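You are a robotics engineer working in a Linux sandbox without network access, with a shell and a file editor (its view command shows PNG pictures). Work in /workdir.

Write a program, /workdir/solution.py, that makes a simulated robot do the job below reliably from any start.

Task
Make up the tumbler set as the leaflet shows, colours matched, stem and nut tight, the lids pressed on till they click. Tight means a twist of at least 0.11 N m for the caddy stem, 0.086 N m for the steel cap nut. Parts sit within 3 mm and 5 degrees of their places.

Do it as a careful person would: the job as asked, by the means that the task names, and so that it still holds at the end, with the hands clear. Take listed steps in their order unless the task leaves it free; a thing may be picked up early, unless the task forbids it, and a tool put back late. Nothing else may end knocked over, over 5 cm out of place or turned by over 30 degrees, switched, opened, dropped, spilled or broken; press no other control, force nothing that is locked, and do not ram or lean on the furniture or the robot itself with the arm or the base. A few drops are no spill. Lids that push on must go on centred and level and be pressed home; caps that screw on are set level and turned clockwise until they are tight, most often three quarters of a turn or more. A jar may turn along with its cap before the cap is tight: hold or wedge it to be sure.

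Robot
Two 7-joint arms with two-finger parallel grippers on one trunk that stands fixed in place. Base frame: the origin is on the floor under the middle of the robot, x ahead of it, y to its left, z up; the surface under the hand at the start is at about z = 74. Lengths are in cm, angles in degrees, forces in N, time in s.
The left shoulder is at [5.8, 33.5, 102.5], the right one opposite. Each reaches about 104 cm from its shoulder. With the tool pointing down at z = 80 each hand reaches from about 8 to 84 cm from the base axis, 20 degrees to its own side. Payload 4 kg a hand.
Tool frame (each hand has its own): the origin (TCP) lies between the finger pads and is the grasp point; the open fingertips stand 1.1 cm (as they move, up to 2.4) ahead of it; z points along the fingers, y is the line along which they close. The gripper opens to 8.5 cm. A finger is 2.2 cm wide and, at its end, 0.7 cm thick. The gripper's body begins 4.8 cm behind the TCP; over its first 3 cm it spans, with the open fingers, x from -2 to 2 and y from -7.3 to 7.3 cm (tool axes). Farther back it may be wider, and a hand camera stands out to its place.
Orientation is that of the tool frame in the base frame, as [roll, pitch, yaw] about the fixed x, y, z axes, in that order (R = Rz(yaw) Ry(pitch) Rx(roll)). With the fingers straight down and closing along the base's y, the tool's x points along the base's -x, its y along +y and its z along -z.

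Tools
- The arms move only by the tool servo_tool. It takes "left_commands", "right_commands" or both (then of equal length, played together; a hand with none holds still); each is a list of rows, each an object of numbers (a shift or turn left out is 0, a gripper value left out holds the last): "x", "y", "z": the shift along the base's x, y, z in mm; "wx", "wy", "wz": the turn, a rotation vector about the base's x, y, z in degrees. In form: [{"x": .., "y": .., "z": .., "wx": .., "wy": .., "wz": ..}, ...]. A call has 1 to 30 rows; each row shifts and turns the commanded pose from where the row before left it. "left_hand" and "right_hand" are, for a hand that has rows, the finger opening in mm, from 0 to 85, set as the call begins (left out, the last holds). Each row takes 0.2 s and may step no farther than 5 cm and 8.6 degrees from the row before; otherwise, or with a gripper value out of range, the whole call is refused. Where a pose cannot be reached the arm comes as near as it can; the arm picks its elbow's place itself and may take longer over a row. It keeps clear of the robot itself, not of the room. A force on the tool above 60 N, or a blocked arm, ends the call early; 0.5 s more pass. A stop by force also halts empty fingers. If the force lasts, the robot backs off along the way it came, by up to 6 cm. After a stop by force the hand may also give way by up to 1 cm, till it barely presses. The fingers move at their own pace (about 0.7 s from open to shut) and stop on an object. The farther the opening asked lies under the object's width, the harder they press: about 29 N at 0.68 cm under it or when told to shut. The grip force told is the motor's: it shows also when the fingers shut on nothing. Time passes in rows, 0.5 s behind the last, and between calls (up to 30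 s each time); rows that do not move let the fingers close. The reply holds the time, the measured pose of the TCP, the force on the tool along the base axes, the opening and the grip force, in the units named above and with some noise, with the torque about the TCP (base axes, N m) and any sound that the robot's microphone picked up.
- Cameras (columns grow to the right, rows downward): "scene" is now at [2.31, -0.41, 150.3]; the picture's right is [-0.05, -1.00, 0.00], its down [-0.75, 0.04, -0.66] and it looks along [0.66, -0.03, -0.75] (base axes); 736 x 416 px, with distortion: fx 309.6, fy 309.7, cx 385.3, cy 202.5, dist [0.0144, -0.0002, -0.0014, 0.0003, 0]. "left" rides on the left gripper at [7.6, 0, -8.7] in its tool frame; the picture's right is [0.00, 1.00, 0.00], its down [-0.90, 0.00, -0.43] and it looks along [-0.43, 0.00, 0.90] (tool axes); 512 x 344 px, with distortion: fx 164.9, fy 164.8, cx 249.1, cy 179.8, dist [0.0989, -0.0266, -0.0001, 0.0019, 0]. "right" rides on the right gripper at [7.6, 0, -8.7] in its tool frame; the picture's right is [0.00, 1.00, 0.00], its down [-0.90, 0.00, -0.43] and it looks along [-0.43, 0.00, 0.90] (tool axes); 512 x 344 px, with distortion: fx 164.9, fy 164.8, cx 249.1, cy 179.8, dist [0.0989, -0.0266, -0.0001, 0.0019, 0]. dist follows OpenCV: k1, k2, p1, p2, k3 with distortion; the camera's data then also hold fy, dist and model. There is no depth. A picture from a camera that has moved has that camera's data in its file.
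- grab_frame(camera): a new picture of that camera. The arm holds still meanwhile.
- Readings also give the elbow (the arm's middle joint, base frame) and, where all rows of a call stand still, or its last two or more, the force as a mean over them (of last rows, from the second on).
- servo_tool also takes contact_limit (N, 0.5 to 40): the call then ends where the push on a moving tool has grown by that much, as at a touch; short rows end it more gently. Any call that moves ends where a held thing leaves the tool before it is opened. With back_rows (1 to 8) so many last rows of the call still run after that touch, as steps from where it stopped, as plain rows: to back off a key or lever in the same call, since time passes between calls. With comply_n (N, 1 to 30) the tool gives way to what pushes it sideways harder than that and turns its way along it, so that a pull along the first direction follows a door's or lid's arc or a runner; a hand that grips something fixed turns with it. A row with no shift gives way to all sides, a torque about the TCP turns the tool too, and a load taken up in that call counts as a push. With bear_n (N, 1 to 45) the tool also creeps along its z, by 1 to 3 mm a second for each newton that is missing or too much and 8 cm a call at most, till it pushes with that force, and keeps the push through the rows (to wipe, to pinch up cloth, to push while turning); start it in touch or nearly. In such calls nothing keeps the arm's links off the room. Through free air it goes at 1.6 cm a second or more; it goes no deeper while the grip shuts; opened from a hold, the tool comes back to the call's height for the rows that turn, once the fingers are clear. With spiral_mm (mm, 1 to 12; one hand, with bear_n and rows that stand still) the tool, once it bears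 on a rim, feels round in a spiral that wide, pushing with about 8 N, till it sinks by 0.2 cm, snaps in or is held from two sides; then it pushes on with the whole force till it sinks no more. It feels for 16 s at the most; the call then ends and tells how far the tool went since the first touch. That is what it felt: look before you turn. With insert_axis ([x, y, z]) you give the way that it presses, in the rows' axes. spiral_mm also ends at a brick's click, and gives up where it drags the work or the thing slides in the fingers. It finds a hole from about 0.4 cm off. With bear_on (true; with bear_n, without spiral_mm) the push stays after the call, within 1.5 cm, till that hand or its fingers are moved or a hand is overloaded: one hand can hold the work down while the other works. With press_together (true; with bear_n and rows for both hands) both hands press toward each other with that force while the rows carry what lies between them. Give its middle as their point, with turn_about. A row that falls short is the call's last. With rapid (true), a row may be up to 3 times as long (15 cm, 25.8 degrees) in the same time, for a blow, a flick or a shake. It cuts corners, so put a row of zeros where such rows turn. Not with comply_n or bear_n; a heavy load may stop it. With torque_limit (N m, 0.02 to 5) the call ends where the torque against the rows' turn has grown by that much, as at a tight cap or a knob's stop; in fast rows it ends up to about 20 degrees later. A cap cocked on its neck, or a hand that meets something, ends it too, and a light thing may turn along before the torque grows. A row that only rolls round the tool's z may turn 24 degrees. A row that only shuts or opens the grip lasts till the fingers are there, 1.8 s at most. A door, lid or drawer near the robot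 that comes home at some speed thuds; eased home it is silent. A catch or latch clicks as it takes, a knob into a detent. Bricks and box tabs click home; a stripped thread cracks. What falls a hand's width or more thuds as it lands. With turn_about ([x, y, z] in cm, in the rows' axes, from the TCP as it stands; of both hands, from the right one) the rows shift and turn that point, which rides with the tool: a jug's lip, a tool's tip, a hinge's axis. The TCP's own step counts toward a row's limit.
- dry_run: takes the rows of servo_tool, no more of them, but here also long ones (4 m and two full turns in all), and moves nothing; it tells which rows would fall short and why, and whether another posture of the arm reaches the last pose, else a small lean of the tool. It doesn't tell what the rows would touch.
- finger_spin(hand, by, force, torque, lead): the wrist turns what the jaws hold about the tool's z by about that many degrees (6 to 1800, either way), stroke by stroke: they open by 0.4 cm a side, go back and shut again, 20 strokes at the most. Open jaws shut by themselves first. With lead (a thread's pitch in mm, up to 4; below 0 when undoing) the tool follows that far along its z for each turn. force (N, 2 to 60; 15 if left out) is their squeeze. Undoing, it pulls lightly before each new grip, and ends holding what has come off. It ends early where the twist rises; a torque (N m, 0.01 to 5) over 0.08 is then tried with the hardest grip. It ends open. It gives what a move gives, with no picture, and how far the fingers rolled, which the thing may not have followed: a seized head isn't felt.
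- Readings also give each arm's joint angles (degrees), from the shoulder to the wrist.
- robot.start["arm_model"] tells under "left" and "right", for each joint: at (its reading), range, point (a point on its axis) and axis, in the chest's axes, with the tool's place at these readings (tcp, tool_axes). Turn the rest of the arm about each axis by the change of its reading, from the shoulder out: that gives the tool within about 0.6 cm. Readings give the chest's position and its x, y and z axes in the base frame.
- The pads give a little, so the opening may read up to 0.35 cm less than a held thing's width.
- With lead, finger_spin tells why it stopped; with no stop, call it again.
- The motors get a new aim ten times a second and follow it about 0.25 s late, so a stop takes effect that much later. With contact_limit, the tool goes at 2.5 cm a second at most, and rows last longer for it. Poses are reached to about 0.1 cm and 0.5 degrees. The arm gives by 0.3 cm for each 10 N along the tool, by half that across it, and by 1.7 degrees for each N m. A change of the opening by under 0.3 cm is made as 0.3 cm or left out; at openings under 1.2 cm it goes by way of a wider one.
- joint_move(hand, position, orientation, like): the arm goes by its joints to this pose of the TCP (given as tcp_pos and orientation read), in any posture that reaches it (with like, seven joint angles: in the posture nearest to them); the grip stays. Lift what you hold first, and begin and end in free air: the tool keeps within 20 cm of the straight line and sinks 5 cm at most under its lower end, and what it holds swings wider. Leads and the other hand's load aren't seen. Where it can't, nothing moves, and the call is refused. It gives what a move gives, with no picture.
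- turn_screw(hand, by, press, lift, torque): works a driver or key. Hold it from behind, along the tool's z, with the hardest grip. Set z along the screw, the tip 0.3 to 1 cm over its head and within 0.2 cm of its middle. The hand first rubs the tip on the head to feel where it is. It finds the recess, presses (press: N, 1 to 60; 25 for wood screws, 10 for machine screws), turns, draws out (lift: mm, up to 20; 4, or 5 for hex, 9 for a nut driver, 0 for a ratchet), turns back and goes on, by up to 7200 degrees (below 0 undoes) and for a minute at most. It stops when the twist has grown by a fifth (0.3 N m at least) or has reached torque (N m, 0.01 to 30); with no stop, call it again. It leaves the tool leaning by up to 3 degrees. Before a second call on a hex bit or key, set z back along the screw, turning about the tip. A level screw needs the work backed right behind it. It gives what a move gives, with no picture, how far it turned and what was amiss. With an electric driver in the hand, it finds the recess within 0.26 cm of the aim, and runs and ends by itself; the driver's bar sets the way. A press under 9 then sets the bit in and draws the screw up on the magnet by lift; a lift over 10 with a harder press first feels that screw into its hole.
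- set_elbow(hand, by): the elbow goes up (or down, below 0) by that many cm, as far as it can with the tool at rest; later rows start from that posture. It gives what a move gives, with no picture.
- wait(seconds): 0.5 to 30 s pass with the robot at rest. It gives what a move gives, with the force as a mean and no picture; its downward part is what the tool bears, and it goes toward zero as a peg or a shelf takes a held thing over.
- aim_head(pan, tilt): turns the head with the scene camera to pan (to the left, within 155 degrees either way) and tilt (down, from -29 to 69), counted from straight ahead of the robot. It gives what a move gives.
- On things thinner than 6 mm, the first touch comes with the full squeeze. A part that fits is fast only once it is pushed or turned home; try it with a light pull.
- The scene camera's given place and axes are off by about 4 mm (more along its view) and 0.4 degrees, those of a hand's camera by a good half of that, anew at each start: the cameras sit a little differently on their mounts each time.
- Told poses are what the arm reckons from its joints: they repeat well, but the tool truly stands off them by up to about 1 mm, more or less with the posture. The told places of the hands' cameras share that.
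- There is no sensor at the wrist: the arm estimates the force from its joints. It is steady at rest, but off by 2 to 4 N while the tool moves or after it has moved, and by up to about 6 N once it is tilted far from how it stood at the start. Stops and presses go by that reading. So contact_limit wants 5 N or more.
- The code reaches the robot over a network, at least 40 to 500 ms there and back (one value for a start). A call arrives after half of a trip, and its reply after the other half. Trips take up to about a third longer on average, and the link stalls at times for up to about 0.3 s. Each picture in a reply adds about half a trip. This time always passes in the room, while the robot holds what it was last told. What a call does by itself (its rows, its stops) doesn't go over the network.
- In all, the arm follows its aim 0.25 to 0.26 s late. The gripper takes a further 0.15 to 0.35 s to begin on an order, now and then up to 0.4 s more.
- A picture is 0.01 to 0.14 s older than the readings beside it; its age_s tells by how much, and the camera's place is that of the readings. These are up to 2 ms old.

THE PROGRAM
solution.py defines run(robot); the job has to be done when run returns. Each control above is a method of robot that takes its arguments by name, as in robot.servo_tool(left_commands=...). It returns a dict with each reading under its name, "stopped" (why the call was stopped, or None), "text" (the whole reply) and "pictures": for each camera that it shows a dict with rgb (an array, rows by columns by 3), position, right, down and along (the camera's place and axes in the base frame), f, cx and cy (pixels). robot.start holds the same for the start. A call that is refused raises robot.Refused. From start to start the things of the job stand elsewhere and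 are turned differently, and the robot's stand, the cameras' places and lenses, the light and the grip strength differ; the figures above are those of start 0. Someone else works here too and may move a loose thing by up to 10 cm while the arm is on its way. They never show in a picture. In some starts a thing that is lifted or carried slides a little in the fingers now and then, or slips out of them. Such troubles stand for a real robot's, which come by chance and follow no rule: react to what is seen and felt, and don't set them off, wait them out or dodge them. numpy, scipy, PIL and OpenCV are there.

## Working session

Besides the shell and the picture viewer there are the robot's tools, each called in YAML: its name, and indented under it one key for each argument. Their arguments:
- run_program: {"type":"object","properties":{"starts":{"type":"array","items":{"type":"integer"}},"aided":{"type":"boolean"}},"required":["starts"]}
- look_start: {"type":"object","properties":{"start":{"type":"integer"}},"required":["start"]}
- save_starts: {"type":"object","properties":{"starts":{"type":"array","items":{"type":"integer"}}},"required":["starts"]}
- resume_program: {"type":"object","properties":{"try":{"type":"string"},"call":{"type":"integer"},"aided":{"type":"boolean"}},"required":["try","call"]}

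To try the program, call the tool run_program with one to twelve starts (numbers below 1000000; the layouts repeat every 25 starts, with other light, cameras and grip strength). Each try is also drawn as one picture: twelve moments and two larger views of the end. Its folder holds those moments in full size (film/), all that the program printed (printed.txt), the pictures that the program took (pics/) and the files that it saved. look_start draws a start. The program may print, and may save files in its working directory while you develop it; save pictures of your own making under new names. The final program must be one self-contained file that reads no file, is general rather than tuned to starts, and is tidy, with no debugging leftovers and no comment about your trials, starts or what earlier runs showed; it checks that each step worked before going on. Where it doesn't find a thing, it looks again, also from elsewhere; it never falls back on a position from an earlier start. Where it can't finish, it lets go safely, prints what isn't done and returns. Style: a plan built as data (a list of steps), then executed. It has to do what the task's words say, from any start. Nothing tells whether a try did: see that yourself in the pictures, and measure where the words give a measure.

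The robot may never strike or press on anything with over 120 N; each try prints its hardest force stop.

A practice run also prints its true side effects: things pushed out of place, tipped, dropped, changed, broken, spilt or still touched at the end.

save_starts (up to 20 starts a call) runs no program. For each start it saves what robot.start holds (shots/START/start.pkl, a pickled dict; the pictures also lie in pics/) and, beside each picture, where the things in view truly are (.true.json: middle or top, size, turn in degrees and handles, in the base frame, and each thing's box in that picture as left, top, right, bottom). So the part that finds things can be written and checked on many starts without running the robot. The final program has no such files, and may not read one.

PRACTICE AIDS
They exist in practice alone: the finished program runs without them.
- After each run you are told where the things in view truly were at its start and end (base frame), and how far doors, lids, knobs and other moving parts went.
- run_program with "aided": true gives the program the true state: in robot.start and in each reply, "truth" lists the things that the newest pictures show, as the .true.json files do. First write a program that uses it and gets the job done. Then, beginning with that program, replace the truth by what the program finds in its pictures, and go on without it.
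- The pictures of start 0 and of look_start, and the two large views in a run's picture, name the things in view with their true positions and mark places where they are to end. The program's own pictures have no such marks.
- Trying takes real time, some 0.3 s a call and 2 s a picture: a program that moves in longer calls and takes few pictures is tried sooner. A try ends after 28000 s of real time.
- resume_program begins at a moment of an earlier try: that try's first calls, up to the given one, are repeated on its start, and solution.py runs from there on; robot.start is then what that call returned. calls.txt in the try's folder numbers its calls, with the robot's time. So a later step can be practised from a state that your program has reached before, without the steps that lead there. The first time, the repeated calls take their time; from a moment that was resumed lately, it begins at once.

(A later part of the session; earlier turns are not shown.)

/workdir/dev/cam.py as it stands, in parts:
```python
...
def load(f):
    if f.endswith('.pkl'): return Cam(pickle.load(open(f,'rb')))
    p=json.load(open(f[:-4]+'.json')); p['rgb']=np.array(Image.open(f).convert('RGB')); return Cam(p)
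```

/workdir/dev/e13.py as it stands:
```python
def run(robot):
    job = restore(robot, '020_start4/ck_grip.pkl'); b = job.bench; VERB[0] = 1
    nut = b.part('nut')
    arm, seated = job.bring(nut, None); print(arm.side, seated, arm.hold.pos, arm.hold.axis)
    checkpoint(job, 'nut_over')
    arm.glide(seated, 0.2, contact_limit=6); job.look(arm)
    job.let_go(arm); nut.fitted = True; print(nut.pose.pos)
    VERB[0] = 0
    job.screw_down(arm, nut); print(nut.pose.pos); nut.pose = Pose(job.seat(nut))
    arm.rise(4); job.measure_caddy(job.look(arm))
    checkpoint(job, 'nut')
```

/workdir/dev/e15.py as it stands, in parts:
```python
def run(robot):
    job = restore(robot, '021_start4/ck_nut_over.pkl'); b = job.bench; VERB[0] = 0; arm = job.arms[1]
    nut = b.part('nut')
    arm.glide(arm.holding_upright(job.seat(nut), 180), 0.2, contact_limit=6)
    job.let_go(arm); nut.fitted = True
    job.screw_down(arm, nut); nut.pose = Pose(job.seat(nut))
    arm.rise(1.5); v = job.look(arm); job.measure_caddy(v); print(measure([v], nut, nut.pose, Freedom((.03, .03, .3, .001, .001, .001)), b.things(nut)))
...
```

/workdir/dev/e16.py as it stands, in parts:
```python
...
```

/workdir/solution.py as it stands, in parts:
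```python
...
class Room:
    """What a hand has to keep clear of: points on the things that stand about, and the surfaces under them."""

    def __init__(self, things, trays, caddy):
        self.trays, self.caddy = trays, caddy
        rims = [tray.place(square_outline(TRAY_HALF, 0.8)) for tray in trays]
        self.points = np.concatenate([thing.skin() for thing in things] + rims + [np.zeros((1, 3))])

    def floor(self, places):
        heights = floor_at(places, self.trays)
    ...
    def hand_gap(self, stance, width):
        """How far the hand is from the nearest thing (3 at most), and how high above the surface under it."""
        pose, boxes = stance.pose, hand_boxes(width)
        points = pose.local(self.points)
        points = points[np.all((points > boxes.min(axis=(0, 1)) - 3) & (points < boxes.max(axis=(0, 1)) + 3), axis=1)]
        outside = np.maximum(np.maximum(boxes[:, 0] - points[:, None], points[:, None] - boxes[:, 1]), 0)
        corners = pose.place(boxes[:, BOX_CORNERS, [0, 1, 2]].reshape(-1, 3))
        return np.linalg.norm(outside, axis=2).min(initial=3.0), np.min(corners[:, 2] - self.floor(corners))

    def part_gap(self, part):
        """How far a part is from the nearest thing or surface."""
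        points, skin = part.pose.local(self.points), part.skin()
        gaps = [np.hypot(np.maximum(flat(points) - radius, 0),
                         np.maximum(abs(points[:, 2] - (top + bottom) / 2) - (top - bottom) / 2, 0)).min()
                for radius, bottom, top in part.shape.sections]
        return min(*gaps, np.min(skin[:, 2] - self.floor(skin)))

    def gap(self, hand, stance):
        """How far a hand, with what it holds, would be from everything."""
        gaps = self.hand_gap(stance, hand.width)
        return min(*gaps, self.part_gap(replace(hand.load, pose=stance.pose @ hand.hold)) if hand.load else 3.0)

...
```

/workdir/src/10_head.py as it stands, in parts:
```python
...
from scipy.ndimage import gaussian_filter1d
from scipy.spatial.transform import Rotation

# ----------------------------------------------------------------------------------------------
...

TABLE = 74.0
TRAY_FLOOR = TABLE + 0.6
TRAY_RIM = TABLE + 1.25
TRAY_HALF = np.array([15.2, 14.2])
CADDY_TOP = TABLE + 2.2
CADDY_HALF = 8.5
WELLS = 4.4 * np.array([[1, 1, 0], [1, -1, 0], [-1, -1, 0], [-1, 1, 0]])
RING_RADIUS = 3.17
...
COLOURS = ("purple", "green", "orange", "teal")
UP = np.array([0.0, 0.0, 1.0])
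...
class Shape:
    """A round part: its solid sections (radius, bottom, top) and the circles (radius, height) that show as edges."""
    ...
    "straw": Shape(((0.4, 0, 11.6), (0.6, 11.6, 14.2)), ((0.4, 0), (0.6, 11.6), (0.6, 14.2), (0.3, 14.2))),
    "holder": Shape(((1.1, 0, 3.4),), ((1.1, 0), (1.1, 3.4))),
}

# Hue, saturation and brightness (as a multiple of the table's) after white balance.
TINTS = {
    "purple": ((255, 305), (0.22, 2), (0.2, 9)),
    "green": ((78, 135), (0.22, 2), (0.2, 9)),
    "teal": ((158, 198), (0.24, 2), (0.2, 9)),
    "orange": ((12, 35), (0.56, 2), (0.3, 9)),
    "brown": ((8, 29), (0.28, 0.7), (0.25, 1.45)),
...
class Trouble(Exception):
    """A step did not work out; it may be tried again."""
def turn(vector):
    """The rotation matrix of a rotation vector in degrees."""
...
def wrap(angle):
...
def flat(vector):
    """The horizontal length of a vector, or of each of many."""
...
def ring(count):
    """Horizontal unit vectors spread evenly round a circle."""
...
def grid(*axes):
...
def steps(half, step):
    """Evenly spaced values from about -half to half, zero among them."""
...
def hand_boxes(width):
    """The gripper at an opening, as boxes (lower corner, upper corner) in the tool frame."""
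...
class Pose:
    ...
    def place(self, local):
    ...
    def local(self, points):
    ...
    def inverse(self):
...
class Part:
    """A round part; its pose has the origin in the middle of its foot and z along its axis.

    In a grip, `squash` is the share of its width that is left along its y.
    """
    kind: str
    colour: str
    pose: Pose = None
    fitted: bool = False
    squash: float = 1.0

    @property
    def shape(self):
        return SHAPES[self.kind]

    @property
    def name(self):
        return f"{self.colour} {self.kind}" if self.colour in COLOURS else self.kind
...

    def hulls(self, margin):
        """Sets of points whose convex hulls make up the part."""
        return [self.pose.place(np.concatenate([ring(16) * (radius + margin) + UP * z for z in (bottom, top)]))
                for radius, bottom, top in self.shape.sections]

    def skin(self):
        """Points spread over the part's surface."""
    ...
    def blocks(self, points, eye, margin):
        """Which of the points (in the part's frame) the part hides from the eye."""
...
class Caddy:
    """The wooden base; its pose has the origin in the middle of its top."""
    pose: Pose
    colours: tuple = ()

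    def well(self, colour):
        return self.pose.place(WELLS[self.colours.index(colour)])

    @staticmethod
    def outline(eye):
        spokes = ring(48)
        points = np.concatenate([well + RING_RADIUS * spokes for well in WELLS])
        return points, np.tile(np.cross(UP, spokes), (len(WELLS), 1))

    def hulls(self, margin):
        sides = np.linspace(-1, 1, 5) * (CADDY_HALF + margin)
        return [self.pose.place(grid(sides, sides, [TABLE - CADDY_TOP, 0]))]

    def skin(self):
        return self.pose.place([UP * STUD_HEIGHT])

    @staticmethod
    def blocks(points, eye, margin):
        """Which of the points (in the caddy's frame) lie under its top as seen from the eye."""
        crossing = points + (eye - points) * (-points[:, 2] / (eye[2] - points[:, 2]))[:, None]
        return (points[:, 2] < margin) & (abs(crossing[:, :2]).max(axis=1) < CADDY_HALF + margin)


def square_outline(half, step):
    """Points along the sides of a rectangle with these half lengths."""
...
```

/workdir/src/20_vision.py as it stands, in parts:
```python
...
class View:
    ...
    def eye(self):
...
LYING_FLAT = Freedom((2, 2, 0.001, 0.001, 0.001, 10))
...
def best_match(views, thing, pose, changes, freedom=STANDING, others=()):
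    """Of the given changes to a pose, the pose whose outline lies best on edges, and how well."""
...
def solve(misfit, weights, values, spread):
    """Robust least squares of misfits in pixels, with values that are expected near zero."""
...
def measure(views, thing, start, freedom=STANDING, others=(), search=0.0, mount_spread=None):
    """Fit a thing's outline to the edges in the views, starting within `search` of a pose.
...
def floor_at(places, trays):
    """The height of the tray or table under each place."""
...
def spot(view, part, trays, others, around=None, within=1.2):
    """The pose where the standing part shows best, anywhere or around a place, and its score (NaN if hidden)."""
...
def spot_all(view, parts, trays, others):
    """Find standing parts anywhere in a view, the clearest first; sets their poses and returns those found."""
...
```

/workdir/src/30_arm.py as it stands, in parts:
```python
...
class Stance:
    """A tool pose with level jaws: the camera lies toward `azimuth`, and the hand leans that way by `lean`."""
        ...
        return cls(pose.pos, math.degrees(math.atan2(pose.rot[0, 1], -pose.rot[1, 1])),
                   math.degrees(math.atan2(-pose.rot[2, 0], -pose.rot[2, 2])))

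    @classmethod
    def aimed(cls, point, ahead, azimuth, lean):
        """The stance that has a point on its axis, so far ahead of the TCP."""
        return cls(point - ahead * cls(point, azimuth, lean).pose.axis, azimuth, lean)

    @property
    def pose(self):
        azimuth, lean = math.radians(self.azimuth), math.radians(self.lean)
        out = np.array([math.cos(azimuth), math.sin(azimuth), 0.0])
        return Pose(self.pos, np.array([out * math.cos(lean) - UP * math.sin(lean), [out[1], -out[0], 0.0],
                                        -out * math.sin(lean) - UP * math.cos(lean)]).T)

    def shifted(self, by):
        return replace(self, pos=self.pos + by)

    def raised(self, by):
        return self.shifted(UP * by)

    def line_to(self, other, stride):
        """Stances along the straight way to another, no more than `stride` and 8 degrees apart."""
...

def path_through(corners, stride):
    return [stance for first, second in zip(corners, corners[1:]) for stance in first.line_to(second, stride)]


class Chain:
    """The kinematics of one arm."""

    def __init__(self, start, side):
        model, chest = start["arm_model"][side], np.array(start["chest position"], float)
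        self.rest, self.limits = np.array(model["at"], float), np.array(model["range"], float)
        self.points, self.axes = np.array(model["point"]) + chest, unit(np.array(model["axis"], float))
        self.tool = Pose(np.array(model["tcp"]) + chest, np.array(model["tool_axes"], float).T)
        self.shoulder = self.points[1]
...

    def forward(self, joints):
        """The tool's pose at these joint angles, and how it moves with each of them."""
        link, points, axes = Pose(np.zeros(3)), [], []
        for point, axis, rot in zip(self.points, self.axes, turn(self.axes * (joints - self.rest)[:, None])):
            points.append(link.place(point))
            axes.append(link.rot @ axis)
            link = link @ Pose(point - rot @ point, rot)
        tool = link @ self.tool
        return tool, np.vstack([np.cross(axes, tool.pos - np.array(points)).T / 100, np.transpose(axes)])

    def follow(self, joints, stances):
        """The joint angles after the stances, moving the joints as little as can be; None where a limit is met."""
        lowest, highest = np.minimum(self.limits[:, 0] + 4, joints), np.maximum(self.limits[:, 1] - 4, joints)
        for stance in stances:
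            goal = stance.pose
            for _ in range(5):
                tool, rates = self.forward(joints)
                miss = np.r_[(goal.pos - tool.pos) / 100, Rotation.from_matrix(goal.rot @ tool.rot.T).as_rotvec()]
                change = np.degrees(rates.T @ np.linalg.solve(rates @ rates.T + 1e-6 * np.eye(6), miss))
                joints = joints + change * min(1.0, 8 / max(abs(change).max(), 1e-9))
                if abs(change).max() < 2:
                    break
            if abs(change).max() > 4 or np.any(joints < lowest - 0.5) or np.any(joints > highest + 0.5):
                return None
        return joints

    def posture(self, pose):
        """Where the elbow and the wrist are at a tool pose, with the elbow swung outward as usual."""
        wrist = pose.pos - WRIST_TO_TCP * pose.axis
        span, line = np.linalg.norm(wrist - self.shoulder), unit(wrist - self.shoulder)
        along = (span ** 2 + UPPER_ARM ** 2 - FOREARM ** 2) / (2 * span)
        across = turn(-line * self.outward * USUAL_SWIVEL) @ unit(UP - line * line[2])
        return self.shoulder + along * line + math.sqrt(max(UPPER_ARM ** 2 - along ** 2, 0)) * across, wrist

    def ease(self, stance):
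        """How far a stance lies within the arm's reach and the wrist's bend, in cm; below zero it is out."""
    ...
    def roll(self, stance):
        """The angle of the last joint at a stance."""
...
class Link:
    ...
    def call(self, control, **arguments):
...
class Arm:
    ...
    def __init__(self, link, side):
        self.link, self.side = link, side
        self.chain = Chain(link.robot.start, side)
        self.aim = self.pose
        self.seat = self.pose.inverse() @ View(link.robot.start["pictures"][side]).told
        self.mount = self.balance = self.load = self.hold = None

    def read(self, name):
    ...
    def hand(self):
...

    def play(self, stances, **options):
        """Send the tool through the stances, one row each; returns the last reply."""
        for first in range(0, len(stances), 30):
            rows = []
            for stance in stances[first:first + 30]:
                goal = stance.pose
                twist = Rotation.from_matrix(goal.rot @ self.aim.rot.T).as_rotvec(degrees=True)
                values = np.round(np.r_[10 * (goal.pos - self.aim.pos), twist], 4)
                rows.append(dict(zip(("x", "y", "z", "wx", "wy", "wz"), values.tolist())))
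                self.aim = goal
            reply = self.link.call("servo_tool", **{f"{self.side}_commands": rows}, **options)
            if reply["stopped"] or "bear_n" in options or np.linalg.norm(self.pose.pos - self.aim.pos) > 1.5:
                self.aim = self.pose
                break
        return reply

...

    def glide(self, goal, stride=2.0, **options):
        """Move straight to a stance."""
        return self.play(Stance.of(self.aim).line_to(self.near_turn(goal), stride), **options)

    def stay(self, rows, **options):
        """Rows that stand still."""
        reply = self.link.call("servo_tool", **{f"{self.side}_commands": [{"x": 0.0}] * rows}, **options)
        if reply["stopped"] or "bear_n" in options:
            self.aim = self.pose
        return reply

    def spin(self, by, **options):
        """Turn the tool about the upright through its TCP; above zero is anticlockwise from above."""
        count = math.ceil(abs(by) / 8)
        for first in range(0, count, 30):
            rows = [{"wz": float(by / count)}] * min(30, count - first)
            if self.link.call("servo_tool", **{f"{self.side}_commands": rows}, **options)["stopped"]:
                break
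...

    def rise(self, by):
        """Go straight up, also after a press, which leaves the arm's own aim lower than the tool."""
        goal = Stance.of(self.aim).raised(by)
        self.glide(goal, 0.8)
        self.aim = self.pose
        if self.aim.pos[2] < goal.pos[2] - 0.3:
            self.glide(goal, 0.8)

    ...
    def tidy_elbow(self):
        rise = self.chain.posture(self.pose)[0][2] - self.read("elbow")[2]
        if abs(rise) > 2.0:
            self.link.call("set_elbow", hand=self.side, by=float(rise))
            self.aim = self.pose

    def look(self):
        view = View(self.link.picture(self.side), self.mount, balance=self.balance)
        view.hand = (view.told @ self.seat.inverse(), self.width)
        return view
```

View /workdir/dev/m.png

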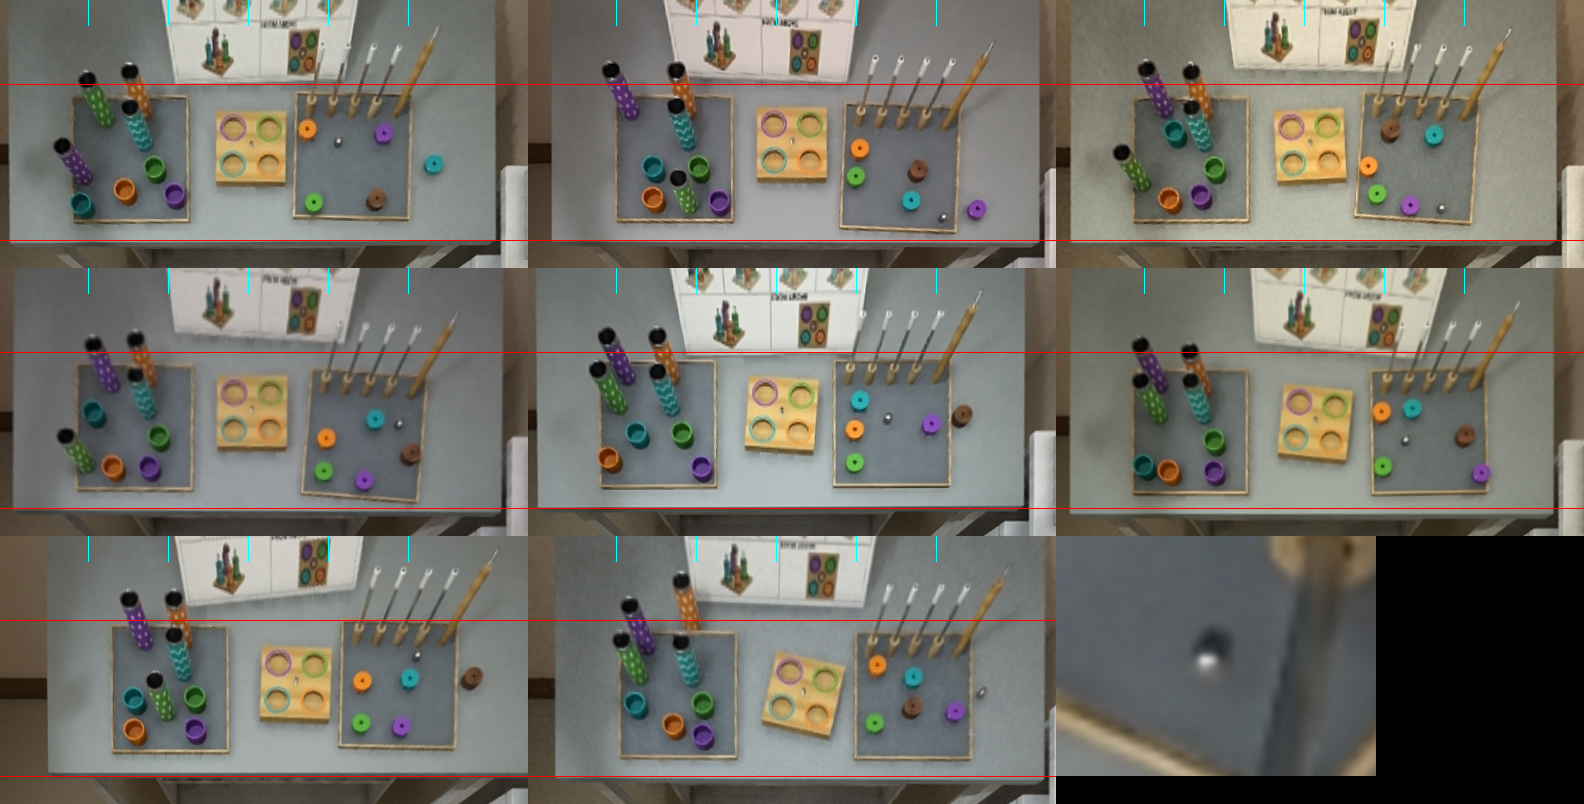

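```bash
cd /workdir && cp -r src dev/src_v1 && python - <<'E'
p='src/10_head.py'; s=open(p).read()
s=s.replace("from scipy.spatial.transform import Rotation\n","from scipy.sparse.csgraph import dijkstra\nfrom scipy.spatial.transform import Rotation\n")
s=s.replace("TABLE = 74.0\n","TABLE = 74.0\nTABLE_FRONT = 45.0\n")
s=s.replace('''    "holder": Shape(((1.1, 0, 3.4),), ((1.1, 0), (1.1, 3.4))),
''','''    "holder": Shape(((1.1, 0, 3.4),), ((1.1, 0), (1.1, 3.4))),
    "pin": Shape(((0.35, 0, 1.1),), ()),
''')
s=s.replace("    fitted: bool = False\n","")
old=s[s.index('    """The wooden base; its pose'):s.index("    def hulls(self, margin):\n        sides")]
new='''    """The wooden base and the parts that are fitted to it; its pose has the origin in the middle of its top."""
    pose: Pose
    colours: tuple = ()
    parts: list = field(default_factory=list)

    def move_to(self, pose):
        change = pose @ self.pose.inverse()
        for part in self.parts:
            part.pose = change @ part.pose
        self.pose = pose

    def outline(self, eye):
        spokes = ring(48)
        points = [well + RING_RADIUS * spokes for well in WELLS]
        tangents = [np.cross(UP, spokes)] * len(WELLS)
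        seats = [(part, self.pose.inverse() @ part.pose) for part in self.parts]
        for part, seat in seats:
            own_points, own_tangents = part.outline(seat.local(eye))
            points.append(seat.place(own_points))
            tangents.append(own_tangents @ seat.rot.T)
        points, tangents = np.concatenate(points), np.concatenate(tangents)
        hidden = self.blocks(points, eye, -0.07)
        for part, seat in seats:
            hidden |= part.blocks(seat.local(points), seat.local(eye), -0.07)
        return points[~hidden], tangents[~hidden]

'''
s=s.replace(old,new); open(p,'w').write(s)

p='src/30_arm.py'; s=open(p).read()
s=s.replace('''    def shifted(self, by):
        return replace(self, pos=self.pos + by)
''','''    @property
    def values(self):
        return np.r_[self.pos, self.azimuth, self.lean]

    def shifted(self, by):
        return replace(self, pos=self.pos + by)
''')
s=s.replace(s[s.index("def path_through(corners, stride):"):s.index("class Chain:")],"")
old=s[s.index("    def forward(self, joints):"):s.index("    def posture(self, pose):")]
new='''    def forward(self, joints):
        """The tool's pose and the elbow's place at these joint angles, and how the tool moves with each joint."""
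        link, points, axes = Pose(np.zeros(3)), [], []
        for point, axis, rot in zip(self.points, self.axes, turn(self.axes * (joints - self.rest)[:, None])):
            points.append(link.place(point))
            axes.append(link.rot @ axis)
            link = link @ Pose(point - rot @ point, rot)
        tool = link @ self.tool
        return tool, points[3], np.vstack([np.cross(axes, tool.pos - np.array(points)).T / 100, np.transpose(axes)])

    def follow(self, joints, stances):
        """How many of the stances the arm gets through before a joint nears its end or the elbow strays."""
        lowest, highest = np.minimum(self.limits[:, 0] + 4, joints), np.maximum(self.limits[:, 1] - 4, joints)
        for count, stance in enumerate(stances):
            goal = stance.pose
            for _ in range(5):
                tool, elbow, rates = self.forward(joints)
                miss = np.r_[(goal.pos - tool.pos) / 100, Rotation.from_matrix(goal.rot @ tool.rot.T).as_rotvec()]
                change = np.degrees(rates.T @ np.linalg.solve(rates @ rates.T + 1e-6 * np.eye(6), miss))
                joints = joints + change * min(1.0, 8 / max(abs(change).max(), 1e-9))
                if abs(change).max() < 2:
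                    break
            strayed = count > 8 and np.linalg.norm(elbow - self.posture(goal)[0]) > 14
            if strayed or abs(change).max() > 4 or np.any(joints < lowest - 0.5) or np.any(joints > highest + 0.5):
                return count
        return len(stances)

'''
s=s.replace(old,new)
old=s[s.index("    def play(self, stances, **options):"):s.index("    def glide(self, goal")]
new='''    def servo(self, rows, **options):
        """Send rows to the arm, and notice if what it holds has left the fingers."""
        reply = self.link.call("servo_tool", **{f"{self.side}_commands": rows}, **options)
        if reply["stopped"] or "bear_n" in options:
            self.aim = self.pose
        if self.load and ("left the tool" in reply["text"] or self.width < self.held_width - 0.7):
            part, self.load = self.load, None
            part.last_seen, part.pose, part.squash = (self.pose @ self.hold).pos, None, 1.0
            raise Trouble(f"the {part.name} slipped out of the fingers")
        return reply

    def play(self, stances, **options):
        """Send the tool through the stances, one row each; returns the last reply."""
        for first in range(0, len(stances), 30):
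            rows = []
            for stance in stances[first:first + 30]:
                goal = stance.pose
                twist = Rotation.from_matrix(goal.rot @ self.aim.rot.T).as_rotvec(degrees=True)
                values = np.round(np.r_[10 * (goal.pos - self.aim.pos), twist], 4)
                rows.append(dict(zip(("x", "y", "z", "wx", "wy", "wz"), values.tolist())))
                self.aim = goal
            reply = self.servo(rows, **options)
            if reply["stopped"] or np.linalg.norm(self.pose.pos - self.aim.pos) > 1.5:
                self.aim = self.pose
                break
        return reply

    def sweep(self, corners):
        """Go through free air from corner to corner, putting the elbow back in its place whenever it strays."""
        stances = [stance for first, second in zip(corners, corners[1:])
                   for stance in first.line_to(second, 2.5 if self.load else 3.5) + [second]]
        while stances:
            self.tidy_elbow()
            count = min(max(self.chain.follow(self.read("joint angles"), stances), 2), len(stances))
            stopped = self.play(stances[:count])["stopped"]
            if stopped or np.linalg.norm(self.pose.pos - stances[count - 1].pos) > 1.5:
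                raise Trouble(f"the {self.side} hand did not get through: {stopped or 'out of reach'}")
            stances = stances[count:]
        self.tidy_elbow()

'''
s=s.replace(old,new)
old=s[s.index("    def stay(self, rows, **options):"):s.index("    def rise(self, by):")]
new='''    def stay(self, rows, **options):
        """Rows that stand still."""
        return self.servo([{"x": 0.0}] * rows, **options)

    def spin(self, by, **options):
        """Turn the tool about the upright through its TCP; above zero is anticlockwise from above."""
        count = math.ceil(abs(by) / 8)
        for first in range(0, count, 30):
            if self.servo([{"wz": float(by / count)}] * min(30, count - first), **options)["stopped"]:
                break
        self.aim = self.pose

'''
s=s.replace(old,new)
s=s.replace("        self.mount = self.balance = self.load = self.hold = None\n","        self.mount = self.balance = self.load = self.hold = self.held_width = None\n")
s=s.replace("        if abs(rise) > 2.0:\n","        if abs(rise) > 3.0:\n")
s=s.replace('''        view.hand = (view.told @ self.seat.inverse(), self.width)
''','''        view.hand = (view.told @ self.seat.inverse(), self.width)
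        if self.load:
            self.load.pose = view.hand[0] @ self.hold
''')
open(p,'w').write(s)
p='src/10_head.py'; s=open(p).read()
s=s.replace("    pose: Pose = None\n    squash","    pose: Pose = None\n    last_seen: np.ndarray = None\n    squash")
open(p,'w').write(s)
E
cat > src/40_room.py <<'E'


# ----------------------------------------------------------------------------------------------
# Keeping clear of things
# ----------------------------------------------------------------------------------------------

BOX_CORNERS = grid([0, 1], [0, 1], [0, 1])
LEAFLET = grid([83.5], np.arange(-24.0, 22, 2), np.arange(2.0, 36, 2)) @ [[1, 0, 0], [0, 1, 0], [0.3, 0, 1]] + UP * TABLE
WIDE_BERTH = 1.8
STANCE_METRIC = np.array([1, 1, 1, 0.12, 0.25])


class Room:
    """What a hand has to keep clear of: points on the things that stand about, and the surfaces under them."""

    def __init__(self, things, trays, caddy):
        self.things, self.trays, self.caddy = things, trays, caddy
        rims = [tray.place(square_outline(TRAY_HALF, 0.8)) for tray in trays]
        self.points = np.concatenate([thing.skin() for thing in things] + rims + [LEAFLET])

    def floor(self, places):
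        heights = floor_at(places, self.trays)
        if self.caddy.pose:
            heights[abs(self.caddy.pose.local(places)[:, :2]).max(axis=1) < CADDY_HALF + 0.3] = CADDY_TOP
        return heights

    def hand_gap(self, stance, width):
        """How far the hand is from the nearest thing (3 at most), and how high above the surface under it."""
        pose, boxes = stance.pose, hand_boxes(width)
        points = pose.local(self.points)
        points = points[np.all((points > boxes.min(axis=(0, 1)) - 3) & (points < boxes.max(axis=(0, 1)) + 3), axis=1)]
        outside = np.maximum(np.maximum(boxes[:, 0] - points[:, None], points[:, None] - boxes[:, 1]), 0)
        corners = pose.place(boxes[:, BOX_CORNERS, [0, 1, 2]].reshape(-1, 3))
        return np.linalg.norm(outside, axis=2).min(initial=3.0), np.min(corners[:, 2] - self.floor(corners))

    def part_gap(self, part):
        """How far a part is from the nearest thing or surface."""
        points = part.pose.local(self.points)
        gaps = [np.hypot(np.maximum(flat(points) - radius, 0),
                         np.maximum(abs(points[:, 2] - (top + bottom) / 2) - (top - bottom) / 2, 0)).min()
                for radius, bottom, top in part.shape.sections]
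        rims = np.concatenate(part.hulls(0))
        return min(*gaps, np.min(rims[:, 2] - self.floor(rims)))

    def gap(self, hand, stance):
        """How far a hand, with what it holds, would be from everything."""
        gaps = self.hand_gap(stance, hand.width)
        return min(*gaps, self.part_gap(replace(hand.load, pose=stance.pose @ hand.hold)) if hand.load else 3.0)

    def in_sight(self, points, eye):
        """The share of the points that nothing hides from the eye."""
        return 1 - np.mean(np.any([thing.blocks(thing.pose.local(points), thing.pose.local(eye), 0.0)
                                   for thing in self.things], axis=0))

    def route(self, hand, start, goal):
        """The corners of a free way between two stances, or None.

        An empty hand likes to travel high; a loaded one keeps low and over the table, where a fall does least harm.
        """
        chain = hand.chain
        swing = chain.outward * (chain.roll(start) - chain.roll(goal))
        ends = (start, replace(goal, azimuth=start.azimuth + swing + wrap(goal.azimuth - start.azimuth - swing)))
        gaps = [self.gap(hand, end) for end in ends]
        least_ease = min(0.0, chain.ease(start) - 0.1)
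        nearest = min(TABLE_FRONT + 6, start.pos[0] - 0.5, goal.pos[0] - 0.5) if hand.load else 35.0

        def free(stance):
            apart = [np.linalg.norm((stance.values - end.values) * STANCE_METRIC) for end in ends]
            berth = min(WIDE_BERTH, *(gap - 0.2 + 0.08 * way for gap, way in zip(gaps, apart)))
            return (stance.pos[0] > nearest and chain.ease(stance) > least_ease
                    and (abs(chain.roll(stance)) < 168 or apart[0] < 1.5) and self.gap(hand, stance) > berth)

        def burden(stance):
            height = (stance.pose @ hand.hold).pos[2] - TABLE if hand.load else max(92 - stance.pos[2], 0)
            return 1 + (0.04 if hand.load else 0.15) * height + 0.2 * max(2 - chain.ease(stance), 0)

        stances = list(ends) + [stance for stance in waypoints(*ends) if free(stance)]
        places, burdens = np.array([s.values for s in stances]) * STANCE_METRIC, np.array([burden(s) for s in stances])
        costs = np.linalg.norm(places - places[:, None], axis=2) * (burdens + burdens[:, None]) / 2 + 2
        order = cheapest_way(costs, lambda a, b: all(map(free, middle_first(stances[a].line_to(stances[b], 1.2)))))
        return order and [stances[index] for index in order]


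def waypoints(start, goal):
    """Stances that a way may pass: straight above its ends, and scattered about and above the line between them."""
    count, random = 220, np.random.default_rng(0)
    shares = np.clip(random.uniform(-0.7, 1.7, (count, 1)) + random.normal(0, 0.25, (count, 2)), 0, 1)
    values = start.values + shares[:, [0, 0, 0, 1, 1]] * (goal.values - start.values)
    scatter = random.normal(size=(count, 5)) * [1, 1, 1.6, 1.5, 0] * random.uniform(1, 9, (count, 1))
    scatter[:, 2] = abs(scatter[:, 2])
    values[:, 4] *= random.choice([1, 1, 0.5, 0], count)
    return [end.raised(rise) for end in (start, goal) for rise in (2, 4, 7, 10, 14)] + [
        Stance(row[:3], row[3], row[4]) for row in values + scatter]


def middle_first(items):
    """The items in an order that samples the whole list early."""
    return [items[index - 1] for index in sorted(range(1, len(items) + 1), key=lambda index: -(index & -index))]


def cheapest_way(costs, passable):
    """The cheapest chain of points from point 0 to point 1 whose links are passable, or None."""
    passed = set()
    for _ in range(900):
        total, before = dijkstra(costs, indices=1, return_predecessors=True)
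        if not np.isfinite(total[0]):
            break
        order = [0]
        while order[-1] != 1:
            order.append(int(before[order[-1]]))
        for link in zip(order, order[1:]):
            if link not in passed and not passable(*link):
                costs[link] = costs[link[::-1]] = np.inf
                break
            passed.add(link)
        else:
            return order
    return None
E
cat > src/50_bench.py <<'E'


# ----------------------------------------------------------------------------------------------
# What is known of the table
# ----------------------------------------------------------------------------------------------

class Bench:
    """The caddy, the trays and the parts, where they were last seen; a part that is not found has no pose."""

    def __init__(self):
        self.caddy, self.trays = Caddy(None), {}
        self.parts = [Part(kind, colour) for kind in ("tumbler", "boot", "lid") for colour in COLOURS]
        self.parts += [Part("stem", "wood"), Part("grip", "brown")] + [Part("holder", "wood") for _ in COLOURS]
        self.parts += [Part("straw", "steel") for _ in COLOURS] + [Part("nut", "steel"), Part("pin", "steel")]

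    def of_kind(self, kind):
        return [part for part in self.parts if part.kind == kind]

    def part(self, kind, colour=None):
        return next(part for part in self.of_kind(kind) if colour in (None, part.colour))

    def things(self, *but):
        return [thing for thing in [self.caddy] + self.parts if thing.pose is not None and thing not in but]

    def loose(self, *but):
        """The parts that stand or lie about."""
        return self.things(self.caddy, *self.caddy.parts, *but)

    def room(self, *but):
        return Room(self.things(*but), list(self.trays.values()), self.caddy)

    def fill_stands(self):
        """As the kit comes, a straw stands in each holder and the stem on a pin."""
        for straw, holder in zip(self.of_kind("straw"), self.of_kind("holder")):
            straw.pose = holder.pose
        self.part("pin").pose = self.part("stem").pose

    def search(self, view, parts):
        """Look anywhere in a view for those of the parts that have no pose."""
        trays = list(self.trays.values())
        spot_all(view, [part for part in parts if part.pose is None and part.colour in TINTS], trays, self.things())

    def spot_near(self, view, part, within):
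        """Where a standing part shows best near its place, how well, and the other things that count in the view."""
        others = [thing for thing in self.things(part) if flat(thing.pose.pos - part.pose.pos) > 1.0]
        return *spot(view, part, list(self.trays.values()), others, part.pose.pos, within), others

    def sighted(self, view, part, within=1.2, needed=0.55):
        """Whether a standing part shows near its place; if so its pose is measured anew."""
        pose, score, others = self.spot_near(view, part, within)
        if not score > needed:
            return False
        fit = measure([view], part, pose, others=others, search=0.6)
        part.pose = fit.pose if fit.good else pose
        return True

    def note_moves(self, view, *but):
        """Follow any coloured part that a view shows to have left its place."""
        for part in self.loose(*but):
            if part.colour in TINTS and part.kind != "holder" and self.spot_near(view, part, 1.2)[1] < 0.3:
                self.sighted(view, part, 11.0, 0.8)

    def caddy_sighted(self, view, *but):
        """Whether the caddy, with what is fitted to it, shows at or near its place; if so it is measured anew."""
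        caddy, others = self.caddy, self.loose(*but)
        for shift, step, swing in ((0.3, 0.1, 2), (1.8, 0.2, 24)):
            near = steps(shift, step)
            start = best_match([view], caddy, caddy.pose, grid(near, near, [0], [0], [0], steps(swing, 2)), others=others)
            fit = measure([view], caddy, start[0], LYING_FLAT, others)
            LOG("caddy", len(caddy.parts), fit.pose.pos - caddy.pose.pos, round(fit.pose.yaw, 1), round(fit.support, 2), fit.points, low=fit.support < 0.7)
            if fit.support > (0.6 if len(caddy.parts) > 3 else 0.75) and fit.points > 40:
                caddy.move_to(fit.pose)
                return True
        return False
E
grep -n "seat\b\|def put\|glide\|let_go" dev/e15.py dev/e16.py dev/e13.py 2>/dev/null | head -20
```

```text
dev/e15.py:4:    arm.glide(arm.holding_upright(job.seat(nut), 180), 0.2, contact_limit=6)
dev/e15.py:5:    job.let_go(arm); nut.fitted = True
dev/e15.py:6:    job.screw_down(arm, nut); nut.pose = Pose(job.seat(nut))
dev/e15.py:13:    arm.glide(seated.raised(-0.3), 0.2, contact_limit=6); job.look(arm)
dev/e16.py:4:    arm, lean = job.choose_hand(part, part.pose.pos, job.seat(part), 2.4); print(arm.side, lean)
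dev/e13.py:6:    arm.glide(seated, 0.2, contact_limit=6); job.look(arm)
dev/e13.py:7:    job.let_go(arm); nut.fitted = True; print(nut.pose.pos)
dev/e13.py:9:    job.screw_down(arm, nut); print(nut.pose.pos); nut.pose = Pose(job.seat(nut))
```

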